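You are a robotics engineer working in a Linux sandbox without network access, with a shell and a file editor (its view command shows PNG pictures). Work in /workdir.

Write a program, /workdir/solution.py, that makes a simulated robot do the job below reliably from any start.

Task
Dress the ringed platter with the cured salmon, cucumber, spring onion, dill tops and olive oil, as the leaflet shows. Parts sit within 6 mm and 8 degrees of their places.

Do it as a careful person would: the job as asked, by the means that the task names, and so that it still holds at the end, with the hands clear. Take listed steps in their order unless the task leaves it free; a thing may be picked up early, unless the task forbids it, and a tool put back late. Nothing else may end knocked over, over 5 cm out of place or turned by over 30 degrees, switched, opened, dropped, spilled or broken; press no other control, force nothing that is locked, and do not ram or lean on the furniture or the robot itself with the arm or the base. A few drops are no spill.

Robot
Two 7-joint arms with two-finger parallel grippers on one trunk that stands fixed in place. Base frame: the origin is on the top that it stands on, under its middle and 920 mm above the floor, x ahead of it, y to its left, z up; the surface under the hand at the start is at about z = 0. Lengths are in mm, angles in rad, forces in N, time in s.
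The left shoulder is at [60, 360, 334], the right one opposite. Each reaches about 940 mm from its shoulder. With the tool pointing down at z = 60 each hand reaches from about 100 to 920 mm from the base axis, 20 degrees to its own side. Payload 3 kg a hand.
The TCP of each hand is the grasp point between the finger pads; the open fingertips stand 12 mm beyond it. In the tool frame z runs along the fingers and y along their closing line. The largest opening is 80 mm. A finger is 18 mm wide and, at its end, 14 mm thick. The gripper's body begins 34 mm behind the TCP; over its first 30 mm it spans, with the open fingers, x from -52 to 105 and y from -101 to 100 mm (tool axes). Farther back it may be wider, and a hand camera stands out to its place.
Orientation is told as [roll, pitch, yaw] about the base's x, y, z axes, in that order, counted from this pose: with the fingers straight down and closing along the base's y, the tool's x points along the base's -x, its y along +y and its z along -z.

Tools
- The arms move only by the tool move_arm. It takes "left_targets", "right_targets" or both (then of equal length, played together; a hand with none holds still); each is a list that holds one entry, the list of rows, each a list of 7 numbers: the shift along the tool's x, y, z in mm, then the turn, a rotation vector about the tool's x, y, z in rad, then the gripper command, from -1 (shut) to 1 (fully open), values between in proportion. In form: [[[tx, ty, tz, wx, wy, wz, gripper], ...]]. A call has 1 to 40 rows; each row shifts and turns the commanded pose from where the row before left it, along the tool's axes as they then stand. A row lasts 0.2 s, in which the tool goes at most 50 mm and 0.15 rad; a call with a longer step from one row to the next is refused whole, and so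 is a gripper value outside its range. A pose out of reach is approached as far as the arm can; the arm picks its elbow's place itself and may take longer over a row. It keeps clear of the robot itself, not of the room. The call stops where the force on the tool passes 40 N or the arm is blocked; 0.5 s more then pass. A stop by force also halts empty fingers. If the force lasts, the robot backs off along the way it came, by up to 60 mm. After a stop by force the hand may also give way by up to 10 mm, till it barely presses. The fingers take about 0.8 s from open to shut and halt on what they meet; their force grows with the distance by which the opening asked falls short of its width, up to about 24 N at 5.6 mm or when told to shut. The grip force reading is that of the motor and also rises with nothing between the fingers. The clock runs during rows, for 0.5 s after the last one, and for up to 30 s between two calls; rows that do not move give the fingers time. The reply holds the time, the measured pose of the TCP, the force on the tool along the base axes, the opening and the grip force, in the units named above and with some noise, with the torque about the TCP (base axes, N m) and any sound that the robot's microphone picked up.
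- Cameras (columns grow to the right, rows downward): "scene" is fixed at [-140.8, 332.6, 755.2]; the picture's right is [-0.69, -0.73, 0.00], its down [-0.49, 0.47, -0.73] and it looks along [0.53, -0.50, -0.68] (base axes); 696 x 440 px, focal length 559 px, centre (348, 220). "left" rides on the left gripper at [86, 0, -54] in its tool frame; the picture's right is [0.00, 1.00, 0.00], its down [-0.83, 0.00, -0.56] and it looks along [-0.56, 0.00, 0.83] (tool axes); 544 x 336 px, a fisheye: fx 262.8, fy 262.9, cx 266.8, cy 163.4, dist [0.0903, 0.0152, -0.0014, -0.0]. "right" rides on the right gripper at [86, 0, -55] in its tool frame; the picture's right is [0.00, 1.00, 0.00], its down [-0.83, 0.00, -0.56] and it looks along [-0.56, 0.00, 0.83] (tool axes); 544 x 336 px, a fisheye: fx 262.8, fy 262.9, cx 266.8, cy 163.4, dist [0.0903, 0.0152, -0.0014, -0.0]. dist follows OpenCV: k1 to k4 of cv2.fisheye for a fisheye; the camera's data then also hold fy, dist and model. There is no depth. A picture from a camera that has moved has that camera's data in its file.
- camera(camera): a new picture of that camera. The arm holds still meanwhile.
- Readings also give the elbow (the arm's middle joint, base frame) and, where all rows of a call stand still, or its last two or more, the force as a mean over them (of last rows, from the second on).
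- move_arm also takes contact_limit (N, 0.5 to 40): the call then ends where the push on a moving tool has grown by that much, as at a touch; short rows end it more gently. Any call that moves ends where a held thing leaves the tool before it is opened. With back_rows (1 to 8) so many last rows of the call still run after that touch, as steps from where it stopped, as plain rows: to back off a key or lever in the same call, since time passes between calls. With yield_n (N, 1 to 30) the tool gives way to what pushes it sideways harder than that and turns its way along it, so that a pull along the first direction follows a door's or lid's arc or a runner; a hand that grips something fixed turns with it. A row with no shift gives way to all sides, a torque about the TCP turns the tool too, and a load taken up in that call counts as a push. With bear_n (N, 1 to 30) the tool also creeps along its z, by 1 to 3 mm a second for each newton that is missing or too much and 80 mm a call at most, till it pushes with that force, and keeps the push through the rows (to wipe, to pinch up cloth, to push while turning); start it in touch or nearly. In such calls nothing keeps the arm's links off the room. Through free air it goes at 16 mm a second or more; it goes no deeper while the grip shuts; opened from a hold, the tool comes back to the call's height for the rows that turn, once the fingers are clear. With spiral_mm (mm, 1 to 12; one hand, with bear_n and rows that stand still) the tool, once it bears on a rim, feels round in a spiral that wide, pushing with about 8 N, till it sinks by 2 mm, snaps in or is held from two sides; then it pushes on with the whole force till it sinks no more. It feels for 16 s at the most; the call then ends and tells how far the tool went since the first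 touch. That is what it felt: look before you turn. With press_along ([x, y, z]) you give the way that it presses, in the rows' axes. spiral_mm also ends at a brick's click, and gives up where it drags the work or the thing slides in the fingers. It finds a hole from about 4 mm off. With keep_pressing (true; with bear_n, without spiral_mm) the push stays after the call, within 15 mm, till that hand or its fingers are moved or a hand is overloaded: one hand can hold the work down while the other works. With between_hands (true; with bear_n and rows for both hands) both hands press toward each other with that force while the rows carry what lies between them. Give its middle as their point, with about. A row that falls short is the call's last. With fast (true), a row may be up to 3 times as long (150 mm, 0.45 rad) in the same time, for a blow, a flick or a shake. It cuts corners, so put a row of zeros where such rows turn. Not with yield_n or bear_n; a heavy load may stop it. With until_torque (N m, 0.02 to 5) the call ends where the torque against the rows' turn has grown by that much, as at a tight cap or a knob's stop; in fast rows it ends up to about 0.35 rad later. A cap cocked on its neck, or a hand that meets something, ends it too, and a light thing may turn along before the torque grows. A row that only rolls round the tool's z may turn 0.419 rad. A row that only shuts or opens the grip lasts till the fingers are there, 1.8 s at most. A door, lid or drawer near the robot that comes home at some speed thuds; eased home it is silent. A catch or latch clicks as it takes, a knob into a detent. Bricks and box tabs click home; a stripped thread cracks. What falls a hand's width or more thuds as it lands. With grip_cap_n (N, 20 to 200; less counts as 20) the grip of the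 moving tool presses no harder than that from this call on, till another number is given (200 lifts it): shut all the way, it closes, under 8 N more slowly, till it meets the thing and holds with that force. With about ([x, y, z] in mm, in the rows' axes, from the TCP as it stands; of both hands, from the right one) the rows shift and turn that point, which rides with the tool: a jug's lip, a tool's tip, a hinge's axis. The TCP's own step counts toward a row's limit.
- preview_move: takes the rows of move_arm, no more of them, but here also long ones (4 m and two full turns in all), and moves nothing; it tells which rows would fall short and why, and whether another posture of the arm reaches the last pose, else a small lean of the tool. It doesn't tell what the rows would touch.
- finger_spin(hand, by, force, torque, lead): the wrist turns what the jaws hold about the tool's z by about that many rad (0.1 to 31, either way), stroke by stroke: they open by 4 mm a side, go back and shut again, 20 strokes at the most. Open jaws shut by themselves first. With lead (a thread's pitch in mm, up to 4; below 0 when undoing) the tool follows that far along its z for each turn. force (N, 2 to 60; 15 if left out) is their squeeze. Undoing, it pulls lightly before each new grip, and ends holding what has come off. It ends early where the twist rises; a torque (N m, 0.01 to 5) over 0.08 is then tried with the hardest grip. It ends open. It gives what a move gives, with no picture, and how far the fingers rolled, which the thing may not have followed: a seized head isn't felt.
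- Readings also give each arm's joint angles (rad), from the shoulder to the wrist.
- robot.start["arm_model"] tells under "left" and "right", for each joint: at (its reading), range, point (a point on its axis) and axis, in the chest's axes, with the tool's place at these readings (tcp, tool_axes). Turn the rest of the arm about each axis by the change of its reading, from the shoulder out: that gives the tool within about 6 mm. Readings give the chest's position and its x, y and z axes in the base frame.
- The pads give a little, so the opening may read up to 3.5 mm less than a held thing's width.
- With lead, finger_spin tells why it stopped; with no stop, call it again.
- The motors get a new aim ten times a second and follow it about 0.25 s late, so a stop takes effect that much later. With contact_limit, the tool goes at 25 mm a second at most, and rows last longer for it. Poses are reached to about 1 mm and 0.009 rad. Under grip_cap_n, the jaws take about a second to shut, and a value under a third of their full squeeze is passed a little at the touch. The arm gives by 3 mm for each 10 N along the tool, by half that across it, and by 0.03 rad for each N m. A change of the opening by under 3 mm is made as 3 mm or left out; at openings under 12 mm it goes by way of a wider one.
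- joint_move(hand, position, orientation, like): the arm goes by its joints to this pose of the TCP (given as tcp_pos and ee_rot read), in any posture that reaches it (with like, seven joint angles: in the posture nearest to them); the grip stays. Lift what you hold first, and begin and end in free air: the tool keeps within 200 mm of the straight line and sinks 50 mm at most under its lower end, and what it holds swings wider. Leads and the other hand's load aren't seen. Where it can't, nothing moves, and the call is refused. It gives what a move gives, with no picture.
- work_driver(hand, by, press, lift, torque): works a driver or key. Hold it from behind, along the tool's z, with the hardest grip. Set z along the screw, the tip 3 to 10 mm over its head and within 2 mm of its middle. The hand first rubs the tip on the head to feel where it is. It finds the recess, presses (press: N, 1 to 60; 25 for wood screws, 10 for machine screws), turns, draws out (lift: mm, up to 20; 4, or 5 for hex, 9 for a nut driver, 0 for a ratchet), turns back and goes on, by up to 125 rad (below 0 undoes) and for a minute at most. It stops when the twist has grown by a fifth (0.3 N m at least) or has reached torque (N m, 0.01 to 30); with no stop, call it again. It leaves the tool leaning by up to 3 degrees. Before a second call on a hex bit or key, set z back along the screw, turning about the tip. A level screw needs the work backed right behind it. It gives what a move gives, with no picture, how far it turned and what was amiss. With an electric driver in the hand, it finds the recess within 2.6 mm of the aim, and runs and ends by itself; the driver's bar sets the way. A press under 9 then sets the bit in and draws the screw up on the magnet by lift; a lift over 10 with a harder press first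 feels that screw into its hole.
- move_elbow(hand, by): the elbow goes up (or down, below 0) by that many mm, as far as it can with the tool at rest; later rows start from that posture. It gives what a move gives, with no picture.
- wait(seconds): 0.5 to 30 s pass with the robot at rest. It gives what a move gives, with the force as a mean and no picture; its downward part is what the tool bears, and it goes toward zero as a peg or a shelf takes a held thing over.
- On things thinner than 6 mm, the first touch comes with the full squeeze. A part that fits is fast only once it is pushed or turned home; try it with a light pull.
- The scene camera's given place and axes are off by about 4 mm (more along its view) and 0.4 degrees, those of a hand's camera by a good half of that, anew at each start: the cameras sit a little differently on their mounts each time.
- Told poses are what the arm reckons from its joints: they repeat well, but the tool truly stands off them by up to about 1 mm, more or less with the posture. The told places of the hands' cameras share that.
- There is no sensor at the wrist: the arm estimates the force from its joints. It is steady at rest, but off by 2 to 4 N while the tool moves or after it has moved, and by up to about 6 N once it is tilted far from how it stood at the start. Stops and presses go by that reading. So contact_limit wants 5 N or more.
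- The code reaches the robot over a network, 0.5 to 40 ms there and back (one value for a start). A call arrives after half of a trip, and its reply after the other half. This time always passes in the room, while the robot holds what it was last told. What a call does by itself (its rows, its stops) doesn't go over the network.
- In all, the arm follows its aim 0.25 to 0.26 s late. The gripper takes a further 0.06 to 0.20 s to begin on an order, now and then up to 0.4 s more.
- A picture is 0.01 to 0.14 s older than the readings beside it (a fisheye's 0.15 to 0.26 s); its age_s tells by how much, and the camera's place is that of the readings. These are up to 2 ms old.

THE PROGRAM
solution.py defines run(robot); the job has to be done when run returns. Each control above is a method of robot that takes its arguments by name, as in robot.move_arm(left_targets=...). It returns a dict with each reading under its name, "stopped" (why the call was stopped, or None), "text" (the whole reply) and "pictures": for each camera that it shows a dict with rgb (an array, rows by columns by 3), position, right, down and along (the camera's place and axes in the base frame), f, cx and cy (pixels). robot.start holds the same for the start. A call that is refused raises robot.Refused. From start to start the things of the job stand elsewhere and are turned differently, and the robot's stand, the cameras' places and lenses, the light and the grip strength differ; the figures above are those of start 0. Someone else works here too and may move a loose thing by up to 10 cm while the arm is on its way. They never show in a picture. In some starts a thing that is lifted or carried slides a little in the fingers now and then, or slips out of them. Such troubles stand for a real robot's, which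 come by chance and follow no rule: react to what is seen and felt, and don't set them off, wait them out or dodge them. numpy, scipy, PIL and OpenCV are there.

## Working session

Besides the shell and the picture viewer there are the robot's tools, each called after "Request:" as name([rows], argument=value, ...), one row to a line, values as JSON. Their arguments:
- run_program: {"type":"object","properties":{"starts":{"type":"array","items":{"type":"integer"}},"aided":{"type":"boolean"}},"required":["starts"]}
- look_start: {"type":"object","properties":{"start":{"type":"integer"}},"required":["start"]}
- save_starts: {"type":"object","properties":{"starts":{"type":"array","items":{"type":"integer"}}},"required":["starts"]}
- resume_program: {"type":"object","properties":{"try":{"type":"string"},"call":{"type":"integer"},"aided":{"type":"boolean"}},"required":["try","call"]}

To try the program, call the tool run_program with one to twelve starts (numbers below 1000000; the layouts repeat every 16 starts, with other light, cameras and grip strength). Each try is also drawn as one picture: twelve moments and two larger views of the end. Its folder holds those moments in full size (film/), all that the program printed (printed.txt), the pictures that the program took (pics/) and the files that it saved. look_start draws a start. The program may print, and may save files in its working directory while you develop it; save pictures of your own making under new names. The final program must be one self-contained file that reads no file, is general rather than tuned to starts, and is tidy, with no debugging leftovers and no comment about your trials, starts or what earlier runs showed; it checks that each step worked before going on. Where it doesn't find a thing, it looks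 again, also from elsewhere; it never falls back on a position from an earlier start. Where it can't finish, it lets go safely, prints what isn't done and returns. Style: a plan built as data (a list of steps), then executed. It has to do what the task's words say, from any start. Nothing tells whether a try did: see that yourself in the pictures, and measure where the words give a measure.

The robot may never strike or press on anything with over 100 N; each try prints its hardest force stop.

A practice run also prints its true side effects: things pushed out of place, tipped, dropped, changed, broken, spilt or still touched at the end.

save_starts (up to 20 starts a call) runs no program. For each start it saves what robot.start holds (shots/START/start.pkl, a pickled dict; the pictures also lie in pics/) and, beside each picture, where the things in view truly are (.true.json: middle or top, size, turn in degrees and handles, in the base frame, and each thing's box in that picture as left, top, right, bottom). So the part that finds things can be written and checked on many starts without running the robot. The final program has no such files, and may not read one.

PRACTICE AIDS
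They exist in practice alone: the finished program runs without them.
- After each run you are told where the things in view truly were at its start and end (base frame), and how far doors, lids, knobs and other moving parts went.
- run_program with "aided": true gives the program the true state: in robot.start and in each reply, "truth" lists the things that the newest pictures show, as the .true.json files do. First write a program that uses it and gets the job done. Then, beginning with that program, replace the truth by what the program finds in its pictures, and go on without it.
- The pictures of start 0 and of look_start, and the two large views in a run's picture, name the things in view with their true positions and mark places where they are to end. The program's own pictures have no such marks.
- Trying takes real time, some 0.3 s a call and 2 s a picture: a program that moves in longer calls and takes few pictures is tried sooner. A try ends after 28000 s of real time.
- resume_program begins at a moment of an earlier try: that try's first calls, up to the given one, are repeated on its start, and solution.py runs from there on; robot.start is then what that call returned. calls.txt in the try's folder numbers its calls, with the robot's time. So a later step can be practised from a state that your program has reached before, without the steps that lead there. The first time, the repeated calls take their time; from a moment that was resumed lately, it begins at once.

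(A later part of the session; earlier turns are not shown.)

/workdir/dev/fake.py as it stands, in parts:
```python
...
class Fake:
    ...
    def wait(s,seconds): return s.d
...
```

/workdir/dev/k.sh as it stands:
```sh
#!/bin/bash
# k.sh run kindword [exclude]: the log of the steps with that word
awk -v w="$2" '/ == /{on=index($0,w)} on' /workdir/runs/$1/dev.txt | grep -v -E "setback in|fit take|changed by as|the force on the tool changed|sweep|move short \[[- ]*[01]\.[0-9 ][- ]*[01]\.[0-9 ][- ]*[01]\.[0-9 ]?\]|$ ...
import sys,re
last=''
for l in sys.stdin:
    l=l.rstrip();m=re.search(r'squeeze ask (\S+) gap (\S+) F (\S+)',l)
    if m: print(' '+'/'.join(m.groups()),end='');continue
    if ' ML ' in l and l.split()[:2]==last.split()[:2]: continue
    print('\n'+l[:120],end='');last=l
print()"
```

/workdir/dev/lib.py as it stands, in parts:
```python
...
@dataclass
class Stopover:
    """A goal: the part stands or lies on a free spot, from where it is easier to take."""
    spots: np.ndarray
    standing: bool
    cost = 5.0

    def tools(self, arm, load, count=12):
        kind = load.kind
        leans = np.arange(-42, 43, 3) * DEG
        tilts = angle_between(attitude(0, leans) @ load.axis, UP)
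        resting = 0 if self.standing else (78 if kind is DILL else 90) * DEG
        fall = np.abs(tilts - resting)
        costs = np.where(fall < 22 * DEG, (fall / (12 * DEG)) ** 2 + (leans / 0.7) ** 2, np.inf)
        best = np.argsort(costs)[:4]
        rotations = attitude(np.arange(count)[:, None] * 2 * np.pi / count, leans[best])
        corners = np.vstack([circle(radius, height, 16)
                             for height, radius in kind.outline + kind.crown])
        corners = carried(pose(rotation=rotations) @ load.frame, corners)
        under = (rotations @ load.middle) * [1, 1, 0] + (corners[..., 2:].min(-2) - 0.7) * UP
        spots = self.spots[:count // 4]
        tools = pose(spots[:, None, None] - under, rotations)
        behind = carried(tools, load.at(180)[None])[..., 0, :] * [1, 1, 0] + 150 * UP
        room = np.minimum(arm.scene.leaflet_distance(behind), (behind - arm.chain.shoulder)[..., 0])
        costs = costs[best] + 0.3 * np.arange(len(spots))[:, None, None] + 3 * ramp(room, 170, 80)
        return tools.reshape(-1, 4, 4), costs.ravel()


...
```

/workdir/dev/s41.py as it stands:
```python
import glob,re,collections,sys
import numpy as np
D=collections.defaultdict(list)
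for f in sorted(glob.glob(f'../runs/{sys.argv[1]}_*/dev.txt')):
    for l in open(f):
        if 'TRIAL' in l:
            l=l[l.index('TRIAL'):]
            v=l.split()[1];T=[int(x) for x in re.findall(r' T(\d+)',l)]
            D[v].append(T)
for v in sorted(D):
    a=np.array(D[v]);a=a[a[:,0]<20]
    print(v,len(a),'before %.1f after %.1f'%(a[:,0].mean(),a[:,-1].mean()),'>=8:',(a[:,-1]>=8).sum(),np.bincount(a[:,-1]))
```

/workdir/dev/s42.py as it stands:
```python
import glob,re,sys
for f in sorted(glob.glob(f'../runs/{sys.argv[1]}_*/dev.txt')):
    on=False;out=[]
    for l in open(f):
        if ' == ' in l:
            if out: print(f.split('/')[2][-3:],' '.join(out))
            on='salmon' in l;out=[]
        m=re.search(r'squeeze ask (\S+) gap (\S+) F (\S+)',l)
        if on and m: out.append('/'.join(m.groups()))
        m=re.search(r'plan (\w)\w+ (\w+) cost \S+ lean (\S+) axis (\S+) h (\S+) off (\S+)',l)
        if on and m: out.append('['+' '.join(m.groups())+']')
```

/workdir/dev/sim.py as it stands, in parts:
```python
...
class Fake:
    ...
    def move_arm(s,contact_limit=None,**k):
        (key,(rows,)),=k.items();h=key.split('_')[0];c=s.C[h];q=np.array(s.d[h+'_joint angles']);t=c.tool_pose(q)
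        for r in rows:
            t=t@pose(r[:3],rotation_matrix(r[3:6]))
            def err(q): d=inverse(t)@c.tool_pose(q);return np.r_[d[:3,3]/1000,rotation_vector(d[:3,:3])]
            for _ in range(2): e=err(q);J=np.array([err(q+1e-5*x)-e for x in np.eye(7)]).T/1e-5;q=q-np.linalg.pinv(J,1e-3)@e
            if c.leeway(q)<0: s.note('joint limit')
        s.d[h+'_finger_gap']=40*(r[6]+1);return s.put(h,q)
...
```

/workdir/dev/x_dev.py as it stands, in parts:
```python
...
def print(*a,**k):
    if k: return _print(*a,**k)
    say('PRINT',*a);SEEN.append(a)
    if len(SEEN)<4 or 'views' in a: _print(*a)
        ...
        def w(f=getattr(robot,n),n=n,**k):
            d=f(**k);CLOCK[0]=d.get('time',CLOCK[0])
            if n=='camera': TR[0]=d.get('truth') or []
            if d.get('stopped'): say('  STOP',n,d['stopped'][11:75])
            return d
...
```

```bash
cd /workdir/dev; python3 s42.py 053 | sed -E 's/24\.0\///g; s/Seat/S/; s/Stopover/O/' | cut -c1-190; python3 s41.py 053
```

```text
107 [r S 0 0 31 0] 24.6/4.2 24.1/3.9 23.3/5.6 23.3/5.7 24.1/4.0 24.1/4.0 24.1/3.3
107 [r S -18 -18 34 4] 25.0/4.1 25.0/3.9 24.8/4.5 24.8/4.7 25.0/5.0 24.8/5.0 22.7/2.7 22.0/21.6/3.1
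107 [r OTrue 42 -48 23 4] 24.8/4.9 18.7/16.6 23.9/0.0 22.5/23.9/0.0 32.0/31.9/0.0 21.0/21.2/0.1 30.5/30.2/0.0 19.5/19.9/2.4 29.0/29.0/0.0 18.0/18.5/5.5 24.6/0.1 22.5/23.5/0.1 32.0/32.5/0.1 2
130 [r S -0 0 31 0] 24.6/4.7 24.6/4.6 24.6/4.7 24.2/4.8 24.6/5.0 24.6/5.3 24.4/4.9
130 [l S 0 -0 31 0] 24.6/4.9 24.9/4.6 24.9/4.5 25.1/4.2 24.9/4.4 24.4/5.4 24.4/5.7
130 [r OTrue 42 -48 23 4] 24.6/4.9 24.9/5.4 24.9/5.4 25.1/4.4 24.9/5.0 25.1/3.8 24.9/4.7 [r S 12 12 34 4] 24.6/4.5 24.6/4.5 24.4/5.1 24.4/4.9 24.4/4.5 24.4/4.4 24.2/5.3
131 [r S 0 0 31 0] 24.4/4.5 23.2/2.5 22.5/22.9/3.0 32.0/31.9/0.1 21.0/17.4/21.2 23.9/0.1 22.5/24.4/0.0 32.0/32.4/0.0 21.0/22.9/0.1 30.5/31.0/0.0 19.5/19.6/5.2 23.6/0.0 22.5/22.8/0.6 32.0/31.
131 [r S -0 0 31 0] 24.6/4.9 23.6/5.9 24.7/4.0 19.0/17.1 24.2/0.0 22.5/23.0/2.6 32.0/32.2/0.0 21.0/17.0/20.0 23.8/0.1 22.5/22.2/0.0 32.0/32.2/0.1 21.0/21.4/0.4 30.5/30.4/0.0 19.5/15.6/20.5 2
131 [r S -12 -12 34 4] 19.3/18.1 24.1/1.0 22.5/22.8/2.3 32.0/31.7/0.0 21.0/21.8/4.0 24.2/1.2 22.5/22.8/2.3 32.0/31.8/0.0 21.0/21.8/3.5 23.8/0.3 22.5/22.3/2.7 32.0/32.3/0.1 21.0/21.8/3.9 23.9
132 [r S -12 -12 34 4] 20.2/17.7 24.6/2.8 22.5/20.8/22.6 0.3 22.5/23.0/2.2 32.0/32.0/0.1 21.0/21.1/5.7 24.3/0.1 22.5/21.4/3.7 0.1 22.5/23.0/2.2 32.0/32.0/0.0 21.0/21.1/4.2 0.1 22.5/23.0/3.1 
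132 [l S 54 54 34 4]
132 [r S -0 -0 31 0] 19.5/15.2 24.3/0.2 22.5/22.7/4.7 24.3/0.0 22.5/23.0/1.8 32.0/32.0/0.0 21.0/21.1/3.9 0.0 22.5/23.0/2.6 32.0/32.0/0.1 21.0/21.1/3.5 23.7/0.0 22.5/21.4/3.8 0.0 22.5/23.0/2.
132 [r S 54 54 34 4] 20.5/17.0 23.7/2.7 22.5/22.7/6.1 22.7/2.6 22.0/20.5/2.2 30.8/31.4/0.0 19.8/20.2/7.9 24.6/0.0 22.5/21.4/3.4 0.0 22.5/21.8/3.3 0.1 22.5/21.8/3.8 0.1 22.5/21.4/3.5
133 [r S 0 0 31 0] 24.8/3.6 24.4/4.0 24.5/3.9 24.6/3.6 24.2/3.9 24.2/4.1 24.1/3.7
133 [l S 0 0 31 0] 24.9/4.2 25.0/4.3 24.8/4.7 24.4/5.0 24.8/3.9 24.3/4.7 24.6/4.2
133 [l S 12 12 34 4] 24.4/5.3 25.0/4.6 24.6/4.6 24.9/3.7 23.6/11.2 25.7/0.0 22.5/22.9/11.4 23.4/0.4 22.5/22.7/2.0 32.0/31.6/0.0 21.0/21.7/2.5 30.5/30.7/0.2 19.5/20.6/4.4
134 [r S 54 54 34 4] 25.4/3.0 22.5/24.1/6.6 25.4/3.9 25.4/3.2 24.8/5.2 25.1/3.7 25.1/4.1 25.1/3.2
134 [r S 0 -0 31 0] 24.8/4.3 25.1/3.5 25.4/3.3 25.4/3.3 25.1/2.5 22.5/23.4/6.0 25.1/2.5 22.5/22.8/0.7 32.0/32.0/0.0 21.0/21.8/5.2 24.8/2.4 22.5/22.1/6.9
134 [r S -0 0 31 0] 25.4/4.4 25.7/4.4 25.4/4.5 25.7/4.1 25.4/3.6 25.7/3.4 25.1/4.3
135 [r S 0 0 31 0] 20.7/14.7 24.6/1.7 22.5/22.6/19.1 24.2/1.1 22.5/23.0/4.3 22.6/1.9 32.9/32.8/0.1 21.9/19.1/16.0 23.8/1.2 22.5/22.6/3.5 24.6/0.3 22.5/23.0/1.6 32.0/32.0/0.0 21.0/21.8/5.0 24
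135 [r OTrue 36 -54 23 4] 25.4/5.0 25.0/8.9 24.6/1.7 22.5/23.4/4.5 24.2/2.7 22.5/23.4/4.9 24.6/2.3 22.5/22.6/7.3 24.2/0.0 22.5/23.4/1.6 32.0/32.4/0.0 21.0/21.8/4.4 24.6/1.5 22.5/23.4/5.2
135 [r OTrue 36 -54 23 4] 24.6/0.5 22.5/23.0/2.3 32.0/32.0/0.1 21.0/21.4/4.9 24.6/0.0 22.5/21.8/17.8 24.2/0.0 22.5/23.0/2.7 32.0/32.0/0.1 21.0/21.8/2.6 30.5/30.8/0.0 19.5/29.2/0.0 29.0/28.5/
135 [r S 0 0 31 0] 20.7/15.8 23.8/6.7 22.2/4.0 23.4/3.1 23.0/3.1 25.0/2.3 22.5/23.0/3.3 25.0/3.0 22.5/23.0/3.5
136 [r S 0 0 31 0] 20.5/16.9 24.7/3.3 25.1/3.9 20.1/15.4 24.3/0.0 22.5/23.2/4.3 25.1/3.0 22.5/23.6/3.0 32.0/31.5/0.0 21.0/21.3/9.1 24.3/0.0 22.5/23.2/1.8 32.0/32.3/0.2 21.0/21.3/3.2
136 [r S 0 0 31 0] 20.1/15.3 20.1/15.2 24.3/1.3 22.5/23.6/2.5 32.0/32.3/0.1 21.0/20.5/23.4 23.9/0.1 22.5/22.4/1.6 32.0/31.5/0.1 21.0/21.3/4.0 23.9/0.0 22.5/22.4/1.0 32.0/31.5/0.0 21.0/21.3/3
136 [r S 0 0 31 0]
136 [r S -15 -36 34 0] 24.3/10.3 20.9/17.2 20.9/17.8 20.5/17.4 24.7/2.7 22.5/22.4/20.1 24.3/2.5 22.5/23.6/3.5 24.7/2.1 22.5/22.8/9.9
136 [r S 0 0 31 0] 23.6/0.0 22.5/19.8/18.1 23.9/0.1 22.5/20.5/20.8 23.9/0.0 22.5/19.8/18.2 23.9/0.0 22.5/21.7/3.5 23.9/0.1 22.5/22.8/1.4 32.0/31.9/0.1 21.0/22.0/2.4 30.5/30.0/0.0 19.5/17.5/2
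136 [r S 0 0 31 0] 24.3/0.0 22.5/22.8/1.2 32.0/31.9/0.1 21.0/21.7/3.4 24.3/0.0 22.5/22.8/1.9 32.0/31.9/0.0 21.0/22.0/3.5 23.6/0.0 22.5/22.8/1.0 32.0/31.9/0.2 21.0/21.7/2.1 30.5/30.8/0.1 19.5
136 [r S 12 -0 31 0] 23.9/0.1 22.5/22.8/8.7 24.3/0.2 22.5/23.6/4.1 24.3/0.0 22.5/23.6/4.2 24.3/1.1 22.5/23.2/2.2 32.0/31.9/0.2 21.0/18.6/20.1 24.3/0.1 22.5/22.8/1.0 32.0/31.9/0.2 21.0/21.3/4
137 [r S 12 12 34 4] 24.4/4.3 24.4/5.7 24.1/0.1 22.5/23.9/0.0 32.0/31.9/0.2 21.0/21.1/3.6 24.1/0.0 22.5/23.9/0.2 32.0/31.9/0.1 21.0/21.1/3.3 24.1/0.1 22.5/24.1/0.1 32.0/32.0/0.0 21.0/21.1/3.
137 [l S -18 -18 34 4]
137 [r OTrue 42 -48 23 4] 24.7/5.3 24.8/4.9 24.7/5.0 24.8/4.4 25.0/4.2 25.0/4.8 25.1/4.7 [r S 0 -0 31 0] 24.4/4.7 24.6/4.1 24.3/4.8 24.4/4.0 24.3/4.7 24.4/4.4 24.1/4.8
137 [r S -18 -18 34 4] 25.0/4.1 24.6/4.5 24.6/5.2 24.4/4.8 24.4/4.2 24.6/4.3 24.4/4.4
138 [r S 0 0 31 0] 19.9/3.0 30.2/30.4/0.0 19.2/19.9/7.4 24.2/0.0 22.5/17.9/19.9 24.6/0.1 22.5/23.4/0.1 32.0/32.4/0.0 21.0/23.4/0.1 30.5/30.4/0.1 19.5/19.5/5.1 24.6/0.1 22.5/23.4/0.0 32.0/31.
138 [l S 0 -0 31 0] 24.6/5.5 25.0/5.5 23.0/2.9 22.3/21.8/3.3 24.2/0.2 22.5/21.8/2.3 32.0/32.0/0.0 21.0/16.4/21.8 24.6/0.0 22.5/23.4/0.0 32.0/31.6/0.2 21.0/19.5/3.3 23.8/0.1 22.5/24.2/0.0 32.
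138 [r S 9 -0 31 4] 25.0/6.4 25.7/5.4 25.4/6.2 25.7/4.6 25.4/4.8 25.4/5.1 25.0/5.6
138 [r S -0 0 31 0] 24.6/0.0 22.5/23.8/0.0 32.0/31.6/0.1 21.0/21.8/0.0 30.5/30.8/0.1 19.5/20.7/0.0 29.0/28.9/0.0 18.0/18.7/0.0 27.5/27.7/0.2 16.5/17.9/0.1 26.0/25.7/0.2 15.0/14.0/0.1
138 [r S -0 0 31 0] 25.0/4.9 25.0/5.5 24.6/6.2 25.0/4.6 25.0/4.7 25.0/5.3 25.0/5.4
139 [r S 0 0 31 0] 24.6/5.1 24.6/5.7 24.6/5.4 24.6/5.4 24.9/4.4 25.1/3.4 25.3/3.8
139 [r S -18 -18 34 4] 25.1/5.8 25.1/5.6 25.3/5.0 25.1/5.4 25.1/5.0 25.3/4.5 25.3/4.4
139 [r OTrue 42 -48 23 4] 24.9/7.3 24.6/2.5 22.5/23.3/5.1 24.4/0.0 22.5/23.1/3.3 23.1/3.5 24.4/3.3 24.6/1.5 22.5/23.1/3.2 24.4/1.9 22.5/22.9/2.9 32.0/31.9/0.1 21.0/22.2/5.1 [r S -10 -0 31 0]
t98 [r S -0 0 31 0] 24.3/3.9 24.1/3.9 4.8 24.1/4.8 4.5 4.6 4.8
t98 [r S 0 0 31 0] 24.1/4.7 24.5/3.9 5.0 24.1/4.3 24.2/4.5 24.2/4.1 24.2/4.3
t98 [r OTrue 42 -48 23 4] 24.8/5.7 24.8/5.6 24.9/5.7 24.9/4.5 24.9/5.4 24.9/5.4 24.9/5.0 [r S 0 0 31 0] 24.8/4.6 24.9/4.8 24.9/4.8 25.0/4.9 18.8/19.5 23.4/0.8 22.5/21.6/3.7 24.2/1.0 22.5/22.
G 26 before 1.5 after 3.1 >=8: 2 [0 5 9 5 3 0 1 1 0 2]
J 23 before 2.2 after 3.3 >=8: 2 [0 4 6 5 3 2 1 0 1 1]
K 24 before 1.7 after 3.6 >=8: 3 [ 0  1 10  5  1  2  2  0  2  1]
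P 22 before 1.5 after 3.6 >=8: 3 [0 4 4 5 3 2 1 0 2 1]
Q 23 before 1.8 after 3.3 >=8: 1 [0 6 3 5 2 2 4 0 1]
R 22 before 2.0 after 4.2 >=8: 1 [0 1 2 6 5 2 4 1 0 1]
S 23 before 2.2 after 3.7 >=8: 2 [0 0 9 7 1 1 1 2 1 1]
```

```bash
cd /workdir/dev; for r in 037 036 035; do python3 s42.py $r | sed -E 's/\[[^]]*\]/|/g; s/26\.7\///g' | awk '{k=$1; $1=""; a[k]=a[k] $0} END {for (k in a) print k a[k]}' | cut -c1-260; done; awk '$2>0' ../runs/038_start99/calls.txt | tail -2; ls ../runs | grep -E "^0(38|39|40)"
```

```text
t96 | 27.0/2.3 | 30.2/30.0/0.4 29.3/30.0/2.3 | 27.2/2.3 | 27.2/1.2 26.5/27.0/2.7
t98 | 25.5/2.4 | 25.3/3.5 | 26.1/2.6 | 26.9/1.6
t99 | 25.5/1.5 24.8/25.2/2.7 | 26.3/0.5 25.6/25.7/0.9 25.0/25.0/0.8 24.3/24.4/1.6 | 26.0/2.5
100 | 26.9/0.6 26.2/26.5/1.2 25.8/26.3/1.5 25.6/25.9/1.6 | 25.5/2.9 | 26.9/0.9 26.2/2.3
102 | 27.0/0.9 26.3/26.2/2.0 | 27.0/1.2 26.3/26.6/1.6 | 27.0/0.7 26.3/26.6/1.3 25.9/26.2/2.3
103 | 25.6/2.2 | 27.4/1.7 | 27.0/1.8 | 25.6/2.9
105 | 26.9/1.8 | 26.1/2.3 | 27.0/1.7 | 1.9
107 | 25.6/2.5 | 25.8/2.7 | 26.0/2.8 | 26.9/1.2 26.2/26.2/1.9
108 | 27.3/1.8 | | 27.7/1.6 | 27.3/1.4 26.5/26.5/1.1 25.8/26.5/1.3 25.6/26.1/1.6
109 | 26.9/1.5 26.2/25.4/2.5 | 26.9/2.0 | 26.9/1.7
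110 | 25.2/17.9 | 26.9/0.0 25.9/24.4/4.9 | | 26.9/1.3 26.2/26.3/1.5 25.6/26.3/2.0 | 26.9/1.4 26.2/26.6/2.0 | 27.2/1.0 26.5/26.6/1.5 25.9/26.0/1.2 25.3/25.8/1.5 25.1/25.5/1.5 24.8/25.2/1.9
111 | 22.6/12.0 | 25.4/17.7 | 25.7/18.8 | 26.9/7.0
t94 | 25.1/2.6 | 26.0/2.5 | 26.8/2.4 | 25.9/2.9
t85 | 26.6/1.7 | 26.6/1.9 | 26.2/2.6
t86 | 25.6/4.1 | 26.8/1.7 | 26.4/3.1
t87 | 27.0/0.1 26.0/26.0/0.0 25.0/23.4/4.2 | 26.8/1.7 | 26.8/1.6 | 26.4/1.3 25.7/25.8/1.9
t88 | 26.3/2.7 | 25.9/2.9 | 27.0/2.3
t89 | 27.0/1.0 26.3/26.6/1.0 25.9/26.2/1.7 | | 27.0/1.7 | 27.0/1.5 26.3/26.6/1.7 | 27.0/2.0
t80 | 27.0/2.1 | 30.2/30.0/0.0 29.0/28.9/7.0 | 30.2/30.0/0.1 29.0/29.2/0.7 28.5/28.9/2.6 | 27.0/2.4 | 26.3/2.1
t90 | 2.1 | 26.0/3.0 | 26.0/2.6
t81 | 27.1/0.2 26.1/26.4/1.3 25.7/25.7/1.6 | 27.1/1.4 26.4/26.4/2.0
t82 | 27.2/1.8 | 22.5/13.7 | 22.7/14.2 | 26.8/7.5 | 27.2/1.3 26.5/27.0/1.3 26.3/26.8/2.5
t93 | 26.1/1.9 | 1.4 26.0/26.1/1.2 25.4/25.7/1.4 25.0/25.7/2.7 | 1.2 26.0/26.4/1.3 25.7/25.7/2.3
t84 | | 26.8/1.7 | | 26.5/3.7 | 26.3/2.3
t10 | 25.5/3.8
rt1 | 27.4/1.3 26.5/27.0/1.3 26.3/26.6/1.1 25.9/26.6/1.4 25.7/26.3/1.6
rt3 | 25.5/3.3
t19 | 26.3/2.4
t65 | 27.0/1.8
rt5 | 25.1/2.3
489 651.4 s move_arm
490 652.0 s move_arm
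038_start99
039_start99
040_start99
```

```bash
cd /workdir; grep -m1 -A5 "== the salmon" runs/053_start136/dev.txt | cut -c1-120; t=$(grep -m1 -A8 "== the salmon" runs/053_start136/dev.txt | grep -m1 squeeze | awk '{print $1}'); awk -v t=$t '$2>t-5 && $2<t+2' runs/053_start136/calls.txt | tr '\n' ';'
cat > solution.py <<'E'
def run(robot):
    def g(*gaps,dz=0,**k):
        return robot.move_arm(right_targets=[[[0,0,dz*(-1)**i,0,0,0,x/40-1] for i,x in enumerate(gaps)]],**k)
    g(38,grip_cap_n=200)
    for a,n in ((29,4),(28.5,6),(28,10),(27.6,14),(27.2,14),(26.8,14),(26.4,14),(26,14)):
        out=[]
        for i in range(n):
            t0=g(42)['time'];r=g(a);w=robot.wait(seconds=.5);d=r['time']-t0
            odd=max(r['right_grip_force'],w['right_grip_force'])>4.5 or min(r['right_finger_gap'],w['right_finger_gap'])<a-.5 or d>1.25 or i==0
            out.append('%.1f:%.1f/%.0f,%.1f/%.1f'%(d,r['right_finger_gap']-a,r['right_grip_force'],w['right_finger_gap']-a,w['right_grip_force']) if odd else '%.1f'%w['right_grip_force'])
        print(a,'>',' '.join(out))
    g(40)
E
```

```text
   572 v95 == the salmon roll on ring 1
   590 v98 inspect roll [ 508.9 -308.1   15. ] t0 | err [-1.1 -1.1 -0. ] T0 n 16
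   590 v98 plan right Seat cost 2.5 lean 0 axis 0 h 31 off 0 w 28.0
   600 v99  fit take moved [-0.5 -0.3  0. ] 0 deg a0.87 roll [ 508.4 -308.5   15. ] t0 | err [-1.6 -1.5 -0. ] T0
   604 v99 move short [ 0.  -0.   1.3] F 0.1
   608 v99   STOP move_arm row 1 (right hand): the held thing left the tool; the commanded 
432 603.8 s move_arm;433 604.5 s move_arm;434 606.4 s move_arm;435 607.1 s move_arm;436 608.4 s move_arm;437 609.4 s wait;
```

Request:
resume_program(try="053_start136", call=435)

```text
start 136: the program ran to its end; ended at 868 s after 272 calls; force stops 0; side effects: none; picture: runs/054_start136/film.png
truly, at the start (base frame, mm): ringed platter middle [350.0, -170.0, 7.0], turned -90.0 degrees; cucumber cup middle [203.0, 76.0, 21.0], turned 11.0 degrees; salmon roll middle [191.0, -461.0, 19.0], turned -120.0 degrees; dill top middle [512.0, -97.0, 6.0], turned 22.0 degrees; cucumber ribbon curl middle [620.0, 89.0, 14.0], turned 120.0 degrees; spring onion brush middle [498.0, 112.0, 37.0], turned -88.0 degrees; cucumber cup middle [425.0, -1.0, 13.0], turned 41.0 degrees; salmon roll middle [510.0, -307.0, 15.0], turned 73.0 degrees; dill top middle [391.0, 90.0, 6.0], turned 115.0 degrees; cucumber ribbon curl middle [304.0, 36.0, 22.0], turned -94.0 degrees; spring onion brush middle [500.0, 48.0, 37.0], turned -88.0 degrees; cucumber cup middle [175.0, -147.0, 13.0], turned -26.0 degrees; salmon roll middle [454.0, -426.0, 15.0], turned 60.0 degrees; dill top middle [501.0, -185.0, 6.0], turned -20.0 degrees; cucumber ribbon curl middle [188.0, -270.0, 14.0], turned -155.0 degrees; spring onion brush middle [503.0, -16.0, 37.0], turned -88.0 degrees
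truly, at the end (base frame, mm): ringed platter middle [350.0, -170.0, 7.0], turned -90.0 degrees; cucumber cup middle [315.0, -229.0, 22.0], turned 137.0 degrees; salmon roll middle [191.0, -461.0, 19.0], turned -120.0 degrees; dill top middle [512.0, -97.0, 6.0], turned 22.0 degrees; cucumber ribbon curl middle [281.0, -169.0, 23.0], turned 47.0 degrees; spring onion brush middle [498.0, 112.0, 37.0], turned -88.0 degrees; cucumber cup middle [419.0, -170.0, 22.0], turned 35.0 degrees; salmon roll middle [509.0, -308.0, 15.0], turned 72.0 degrees; dill top middle [391.0, 90.0, 6.0], turned 115.0 degrees; cucumber ribbon curl middle [384.0, -111.0, 23.0], turned -78.0 degrees; spring onion brush middle [500.0, 48.0, 37.0], turned -88.0 degrees; cucumber cup middle [317.0, -112.0, 22.0], turned 30.0 degrees; salmon roll middle [454.0, -426.0, 15.0], turned 60.0 degrees; dill top middle [501.0, -185.0, 6.0], turned -20.0 degrees; cucumber ribbon curl middle [384.0, -227.0, 23.0], turned 24.0 degrees; spring onion brush middle [503.0, -16.0, 37.0], turned -88.0 degrees
29 > 0.9:0.3/0,0.3/0.0 0.0 0.0 0.0
28.5 > 0.9:-0.4/0,-0.4/0.0 0.0 0.2 0.1 0.0 0.1
28 > 1.2:0.1/0,0.1/0.2 0.0 0.1 0.1 0.1 0.0 0.1 0.0 0.1 0.0
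27.6 > 1.3:0.1/1,0.1/1.3 0.1 0.0 0.0 0.0 0.0 0.1 0.1 0.1 0.0 0.1 0.1 0.1 0.1
27.2 > 0.9:0.5/0,0.5/0.1 0.0 0.0 0.1 0.0 0.2 0.1 0.1 0.1 0.1 0.0 0.1 0.0 0.0
26.8 > 0.9:0.6/2,0.6/2.6 2.0 3.1 2.8 1.9 1.1:-1.3/3,-1.3/2.7 2.7 3.1 3.3 2.6 2.8 2.6 2.9 2.6
26.4 > 1.6:-0.2/0,0.2/0.8 0.4 0.1 0.0 0.0 0.1 0.1 0.1 0.0 0.0 0.0 0.1 0.1 0.1
26 > 0.9:0.6/2,0.6/2.5 2.7 2.7 3.0 2.6 2.4 2.7 2.9 2.7 3.0 2.4 2.6 2.5 2.9
```

```bash
cd /workdir/dev; for s in 130 132 134 135 137 98; do ./k.sh 053_start$s "dill top" " ML " | grep -B3 "P .*slipped" | sed -E 's/ \[[-0-9. ]*\] z/ z/g; s/the held thing left the tool; the commanded ?p?/LEFT/; s/ (30|31|32|33|34|35|36|37|38|39)\.[0-9]\/[0-9.]*\/0\.[0-9]//g' | cut -c1-200 | sed "s/^/$s /"; done | head -50; python3 - <<'E'
import re
on=False;out=[]
for l in open('../runs/053_start138/dev.txt'):
    if ' == ' in l: on='dill' in l;out.append('|'*on)
    m=re.search(r'squeeze ask (\S+) gap (\S+) F (\S+)',l)
    if on and m and float(m[3])>3: out.append('/'.join(m.groups()))
print(' '.join(out).strip())
E
grep -B6 -A2 "STOP.*force" ../runs/053_start107/dev.txt | grep -v "changed by" | grep -B5 -A1 "passe\|limit\|40 N" | cut -c1-150 | head -20
```

```text
130 v251 ML [-0.3 0.1 2.6] 1 deg a0.79 top [420.3 -70.2 95. ] t1 | err [1.3 -2.2 11. ] T2
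130 v253 ML [0.5 -0.2 0. ] 1 deg a0.68 top [421.6 -70.2 78.2] t1 | err [1.6 -2.2 11.2] T2
130 v254 GONE top [416.4 -71. 52.8] t1 has_grip
130 v254 P ring 1: it has slipped out of the fingers
132 v164 plan right StopoverFalse cost 6.0 lean -0 axis -77 h 58 off 2 w 34.8 29.7/29.8/0.0 29.1/29.4/1.6 28.7/29.1/1.5 28.4/28.8/2.7 28.1/28.8/2.3 27.9/28.8/2.8
132 v165 STOP move_arm row 1 (right hand): LEFT27.7/26.2/23.4
132 v166 GONE top [518.8 -58.8 64. ] t78 has_grip
132 v166 P ring 1: it has slipped out of the fingers
132 --
132 v188 ML [-0.5 0.2 0. ] 1 deg a0.84 top [421.8 -122.3 79. ] t1 | err [1.8 -2.3 3. ] T1
132 v188 STOP move_arm row 1 (left hand): LEFT
132 v189 GONE top [417.1 -122.3 52.1] t0 has_grip
132 v189 P ring 1: it has slipped out of the fingers
132 --
132 v268 plan left StopoverFalse cost 8.8 lean -24 axis -97 h 58 off 4 w 34.8 32.6/33.0/1.9
132 v269 STOP move_arm row 1 (left hand): LEFT 32.3/30.4/22.7
132 v270 GONE top [631.7 134.3 64.6] t77 has_grip
132 v270 P ring 5: it has slipped out of the fingers
132 --
132 v285 inspect top [239.3 63.8 16.9] t77 | err [-0.7 -0.2 2.9] T78
132 v285 plan right Seat cost 3.1 lean 35 axis -42 h 58 off 4 w 32.8 30.3/30.7/2.5 30.0/30.7/2.3 29.8/28.5/23.4
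132 v288 GONE top [317.7 -177.1 109.5] t0 has_grip
132 v288 P ring 5: it has slipped out of the fingers
134 v174 plan right Seat cost 3.3 lean 24 axis -54 h 61 off 4 w 32.8 30.3/30.7/1.9 30.0/30.4/2.1 29.7/30.4/2.1 29.5/30.4/1.9 29.3/30.4/2.1 29.1/30.4/2.7
134 v175 STOP move_arm row 1 (right hand): LEFT28.9/27.7/24.1
134 v177 GONE top [419.1 -316.8 109.3] t0 has_grip
134 v177 P ring 1: it has slipped out of the fingers
135 v182 plan right StopoverFalse cost 7.1 lean 8 axis 83 h 58 off 2 w 34.8 32.4/32.8/1.4 32.1/32.4/2.1 31.7/32.4/2.4 31.5/32.4/2.4
135 v183 STOP move_arm row 1 (right hand): LEFT31.3/30.0/20.4
135 v184 GONE top [432.4 158.2 85.2] t78 has_grip
135 v184 P ring 1: it has slipped out of the fingers
135 --
135 v296 ML [0.2 0.1 0.6] 1 deg a0.91 top [315.2 -58.2 93.3] t1 | err [1.2 2.8 1.3] T1
135 v298 ML [1.8 -0.3 0.3] 7 deg a0.18 top [315.8 -58.6 79.7] t7 | err [20.8 4.4 31.7] T56
135 v299 GONE top [315.3 -62.7 52.8] t1 has_grip
135 v299 P ring 3: it has slipped out of the fingers
135 --
135 v310 inspect top [293. -69.8 41.4] t105 | err [-2. -1.8 1.4] T104
135 v310 plan left StopoverFalse cost 10.1 lean -18 axis 114 h 57 off 4 w 34.8 29.7/29.2/0.0 28.5/28.5/0.0 27.8/28.1/0.1 27.4/27.7/0.0 27.0/27.3/0.1 26.6/26.9/1.2 26.2/26.5/1.0 25.8/26.5/2.2 25.6/25.7/0.0
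135 v312 GONE top [272. -63.3 112.6] t104 has_grip
135 v312 P ring 3: it has slipped out of the fingers
135 --
135 v326 ML [0. -0.6 -0. ] 0 deg a0.84 top [313.5 -58. 94. ] t0 | err [0.5 1. 1. ] T2
135 v327 ML [-2.2 1.8 0. ] 0 deg a0.61 top [310.6 -55.2 78.2] t0 | err [-0.4 1.8 -2.8] T8
135 v328 GONE top [311.8 -59.9 52.5] t1 has_grip
135 v328 P ring 3: it has slipped out of the fingers
137 v206 ML [0.3 -0. 0.6] 2 deg a0.92 top [421. -217.2 94. ] t2 | err [-0. -3.2 1. ] T2
137 v208 ML [0. 0. 0.] 0 deg a0.00 top [419.9 -217.5 79. ] t0 | err [46.9 -9.5 39. ] T96
137 v209 GONE top [416.7 -220.5 52.9] t1 has_grip
137 v209 P ring 1: it has slipped out of the fingers
| 29.7/29.2/6.5 29.3/29.2/5.5 27.3/28.5/11.6 27.3/28.5/11.3 27.3/28.5/11.1 27.3/28.5/9.0 29.7/29.2/5.4 29.3/29.2/6.1 | 30.3/29.6/5.7 29.9/29.6/5.3 27.3/28.5/9.4 27.3/28.9/9.4 29.3/26.5/28.7 27.3/25.7/32.0 27.3/25.4/29.9
  1508 v253 squeeze ask 29.3 gap 29.0 F 0.0
  1510 v253 squeeze ask 28.3 gap 27.9 F 0.1
  1512 v253 squeeze ask 27.2 gap 27.3 F 0.4
  1514 v253 squeeze ask 26.6 gap 26.9 F 2.1
  1516 v253 squeeze ask 26.2 gap 26.5 F 3.6
  1525 v253   STOP move_arm row 4 (right hand): the force on the tool passed its limit at 45
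  1526 v253 move short [-0.8  1.8 22.3] F 2.4
  1526 v253 release right side -150 gap 26.5 stem y 0.4 belly -144 spin []
  1526 v253   STOP move_arm row 1 (right hand): the force on the tool passed its limit at 40
  1547 v256 GONE  top [239.3  13.7  41. ] t78 inspect
```

```bash
cd /workdir/dev; ls; wc -l src/*.py; cat src/00_head.py src/30_scene.py
```

```text
base.py
c.sh
cam.py
d.sh
data.py
ed.py
fake.py
k.sh
kin0.py
kin1.py
lib.py
mk.sh
mont.py
old_trace.py
rl.py
s.py
s41.py
s42.py
show.py
sim.py
src
t1.py
t10.py
t11.py
t12.py
t13.py
t14.py
t15.py
t16.py
t17.py
t18.py
t19.py
t2.py
t20.py
t21.py
t22.py
t23.py
t24.py
t25.py
t26.py
t27.py
t28.py
t29.py
t3.py
t30.py
t31.py
t32.py
t33.py
t34.py
t35.py
t36.py
t37.py
t38.py
t39.py
t4.py
t40.py
t41.py
t42.py
t43.py
t44.py
t45.py
t46.py
t47.py
t48.py
t5.py
t6.py
t7.py
t8.py
t9.py
topmap.py
x.sh
x_cal.py
x_cal2.py
x_collect.py
x_dev.py
x_dill.py
x_exp.py
    24 src/00_head.py
   103 src/10_geom.py
   150 src/20_chain.py
   212 src/30_scene.py
   139 src/40_view.py
   171 src/50_counter.py
   153 src/52_fit.py
   249 src/54_detect.py
   355 src/60_arm.py
   271 src/70_grasp.py
   190 src/80_lookout.py
   345 src/85_cook.py
  2362 total
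"""Dress the ringed platter as its leaflet shows.

The hand cameras map the counter and measure each part; a model of the arms and of the counter
chooses the hand, the grasp and the way. Lengths are in mm, angles in rad, poses are 4 x 4
matrices in the base frame.
"""
from collections import namedtuple
from contextlib import suppress
from dataclasses import dataclass, field, replace

import cv2
import numpy as np
from scipy import ndimage
from scipy.optimize import least_squares
from scipy.sparse.csgraph import dijkstra
from scipy.spatial.transform import Rotation

UP = np.array([0.0, 0.0, 1.0])
DOWNWARD = np.diag([-1.0, 1.0, -1.0])
DEG = np.pi / 180


class Setback(Exception):
    """A step did not work out; it may be tried again from a fresh look."""
# ---------------------------------------------------------------- the things on the counter

# The opening at which the pads touch a part, by how much they close further to hold it
# unharmed, from which force on it is held well, and by how much a looser grip is tightened.
Pinch = namedtuple("Pinch", "width bite least step", defaults=[1.5])


@dataclass(frozen=True)
class Kind:
    """A kind of part. All are round; heights run along the axis from the lower end."""
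    name: str
    colour: str
    bulk: tuple       # cylinders (from, to, radius) that enclose it
    outline: tuple    # circles (height, radius) that span what the cameras measure
    handle: tuple     # the heights between which the pads may hold it
    pinch: Pinch
    rim: tuple = ()   # height, radius and width of a bright band on its top
    crown: tuple = ()  # circles that span its leaves

    @property
    def height(self):
        return self.bulk[-1][1]

    @property
    def radius(self):
        return self.bulk[-1][2]

    @property
    def slender(self):
        return len(self.bulk) > 1


OIL = Kind("olive oil dish", "yellow", ((0, 27, 24.5),), ((17, 21.0), (27, 21.8)),
           (10, 27), Pinch(48.0, 3.0, 2.0), rim=(27, 23.2, 2.0))
CUP = Kind("cucumber cup", "green", ((0, 26, 23),), ((0, 22.8), (25.7, 22.8)),
           (8, 26), Pinch(46.0, 3.0, 2.0), rim=(25.7, 20.0, 6.0))
CURL = Kind("cucumber curl", "green", ((0, 27, 22.5),), ((0, 21.5), (25, 21.5)),
            (8, 25), Pinch(44.5, 3.8, 2.0))
SALMON = Kind("salmon roll", "red", ((0, 30, 14),), ((0, 13.2), (27, 13.4)),
              (3, 28), Pinch(28.0, 4.0, 3.0))
ONION = Kind("spring onion brush", "green", ((0, 48, 6.5), (48, 64, 9)), ((0, 5.6), (41, 5.4)),
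             (38, 58), Pinch(12.8, 2.3, 2.0), crown=((41, 5.4), (60, 8)))
DILL = Kind("dill top", "green", ((0, 40, 2.5), (40, 52, 9), (52, 72, 15)), ((0, 2.0), (38, 2.0)),
            (52, 66), Pinch(32.8, 1.3, 3.0, 0.2), crown=((38, 2), (58, 13), (67, 10)))


@dataclass(eq=False)
class Part:
    kind: Kind
    foot: np.ndarray
    axis: np.ndarray
    belly: np.ndarray = field(default_factory=lambda: np.zeros(3))  # the way to its heavy side
    step: tuple = None       # the step of the plan that it fulfils where it is
    inspected: bool = False  # it has been looked at from close by
    failures: int = 0        # how often it could not be taken

    def at(self, height):
        return self.foot + self.axis * height

    @property
    def middle(self):
        return self.at(self.kind.height / 2)

    @property
    def tilt(self):
        return angle_between(self.axis, UP)

    @property
    def frame(self):
        return pose(self.foot, swing(UP, self.axis))

    def moved(self, frame):
        return Part(self.kind, carried(frame, self.foot[None])[0], frame[:3, :3] @ self.axis,
                    frame[:3, :3] @ self.belly)

    def balls(self):
        return beads([(self.at(a + min(r, b - a) / 2), self.at(b - min(r, b - a) / 2), r)
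                      for a, b, r in self.kind.bulk])

    def distance(self, points):
        height = (points - self.foot) @ self.axis
        across = norm(points - self.foot - height[..., None] * self.axis)
        return np.min([prism_distance(across - r, np.abs(height - (a + b) / 2) - (b - a) / 2)
                       for a, b, r in self.kind.bulk], 0)


PLATTER_RADIUS, PLATTER_RIM, PLATTER_FLOOR = 115.3, 14.0, 9.0
RING_CIRCLE, RING_RADIUS, RING_TOP = 68.0, 29.0, 12.0
BOARD_TOP, PLATE_TOP = 8.0, 28.0
RACK_SIZE, RACK_FLOOR = np.array([200.0, 44.0, 22.0]), 5.0
RACK_HOLES = np.arange(-80, 81, 32)
LEAFLET_SIZE, LEAFLET_MARGIN = np.array([135.0, 420.0, 265.0]), 6.0
WORK_WIDTH = 400.0
MAP_CORNER, MAP_CELL, MAP_SHAPE = np.array([60.0, -780.0]), 3.0, (250, 440)


def map_points(height):
    cells = MAP_CORNER + MAP_CELL * np.stack(np.indices(MAP_SHAPE), -1)
    return np.dstack([cells, np.full(MAP_SHAPE, float(height))])


def map_lookup(grid, points):
    index = np.moveaxis((points[..., :2] - MAP_CORNER) / MAP_CELL, -1, 0)
    return ndimage.map_coordinates(grid, index, order=1, mode="nearest")


@dataclass
class Scene:
    """What is known of the counter."""
    platter: np.ndarray = None   # frame under its middle, x toward the ring nearest the leaflet
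    platter_radius: float = PLATTER_RADIUS
    leaflet: np.ndarray = None   # frame at the middle of its lower edge, x toward its back
    leaflet_margin: float = LEAFLET_MARGIN
    rack: np.ndarray = None      # frame under its middle, x along it
    boards: np.ndarray = field(  # map of the signed distance from the cutting boards
        default_factory=lambda: np.full(MAP_SHAPE, 200.0))
    bare: np.ndarray = None      # map of how far the bare counter extends round each cell
    unknown: float = 270.0       # the height up to which things may stand that are not mapped yet
    columns: list = field(default_factory=list)
    plates: list = field(default_factory=list)
    parts: list = field(default_factory=list)

    def loose_parts(self, kind=None):
        return [part for part in self.parts if part.step is None and kind in (None, part.kind)]

    def discs(self):
        return [(self.platter[:2, 3], PLATTER_RADIUS, PLATTER_RIM)] + self.plates

    def in_work_area(self, points, margin=0):
        return np.abs(points[..., 1] - self.platter[1, 3] - 40) < WORK_WIDTH - margin

    def support(self, points):
        """The height of the surface under each point."""
        height = np.where(map_lookup(self.boards, points) < 0, BOARD_TOP, 0.0)
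        on_platter = norm(points[..., :2] - self.platter[:2, 3]) < PLATTER_RADIUS
        return np.where(on_platter, PLATTER_FLOOR, height)

    def leaflet_distance(self, points):
        x, y, z = np.moveaxis(carried(inverse(self.leaflet), points), -1, 0)
        depth, width, height = LEAFLET_SIZE
        off_face = (z * depth - x * height) / np.hypot(depth, height)
        return prism_distance(np.abs(y) - width / 2, np.maximum(off_face, z - height))

    def leaflet_outline(self):
        corners = LEAFLET_SIZE * np.array([(0, -0.5, 0), (0, 0.5, 0), (1, 0.5, 1), (1, -0.5, 1)])
        sides = np.linspace(corners, np.roll(corners, -1, 0), 20, axis=1)
        return carried(self.leaflet, sides.reshape(-1, 3))

    def rack_distance(self, points):
        if self.rack is None:
            return np.full(points.shape[:-1], np.inf)
        across = rectangle_distance(carried(inverse(self.rack), points), RACK_SIZE)
        return prism_distance(across, points[..., 2] - RACK_SIZE[2])

    def column_distance(self, points):
        """Distance of each point from the columns that carry the robot's shoulders."""
        across = np.min([norm(points[..., :2] - column) for column in self.columns], 0)
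        z = points[..., 2]
        return prism_distance(across - np.interp(z, (90, 150), (72, 58)), z - 390)

    def may_hold_part(self, points):
        return self.in_work_area(points) & (self.leaflet_distance(points) > 8)

    def has_room_for(self, part):
        """Whether the part can be where it seems to be: in no other, and above the counter."""
        upper = part.at(0.75 * part.kind.height)[None]
        lowest = min(part.at(height)[2] - radius * np.sin(part.tilt)
                     for height, radius in ((0, 0), *part.kind.outline))
        return (min(lowest, upper[0, 2]) > -7
                and all(other.distance(upper)[0] > 0 for other in self.parts if other is not part))

    def hides(self, points, eye, but=()):
        """Whether a part, the rack or the platter's rings stand between each point and the eye."""
        steps = np.array([0, 2, 5, 9, 14, 20, 27, 35, 44, 54, 65, 77])
        line = points[:, None] + unit(eye - points)[:, None] * steps[:, None]
        hidden = (self.support(points) == PLATTER_FLOOR) & (points[:, 2] < RING_TOP + 1)
        for part in self.parts:
            if part not in but and (norm(points - part.middle) < 120).any():
                hidden |= (part.distance(line) < 1.5).any(1)
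        return hidden | (self.rack_distance(line) < 1).any(1)

    def green_behind(self, points, eye, but=()):
        """Whether the eye sees each point against a green part."""
        line = points[:, None] + unit(points - eye)[:, None] * np.arange(4, 200, 5)[:, None]
        backed = np.zeros(len(points), bool)
        for part in set(self.parts) - set(but):
            if part.kind.colour == "green" and (norm(points - part.middle) < 220).any():
                backed |= (part.distance(line) < 1).any(1)
        return backed

    def distance(self, points, but=()):
        """Signed distance of each point from everything known, except the parts in `but`."""
        z = points[..., 2]
        if self.leaflet is None:
            return z - self.unknown
        unseen = prism_distance(WORK_WIDTH + 150 - np.abs(points[..., 1] - self.platter[1, 3]),
                                z - 290)
        result = np.minimum(self.leaflet_distance(points) - self.leaflet_margin, unseen)
        low = points[z < 190]
        height = low[:, 2]
        gaps = [height - self.unknown,
                prism_distance(map_lookup(self.boards, low), height - BOARD_TOP)]
        gaps += [prism_distance(norm(low[:, :2] - middle) - radius, height - top)
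                 for middle, radius, top in self.discs()]
        gaps = np.min(gaps + [self.rack_distance(low)], 0)
        for part in self.parts:
            if part not in but:
                x, y, _ = part.middle
                near = np.flatnonzero((np.abs(low[:, 0] - x) < 130) & (np.abs(low[:, 1] - y) < 130))
                gaps[near] = np.minimum(gaps[near], part.distance(low[near]))
        result[z < 190] = np.minimum(result[z < 190], gaps)
        return result
```

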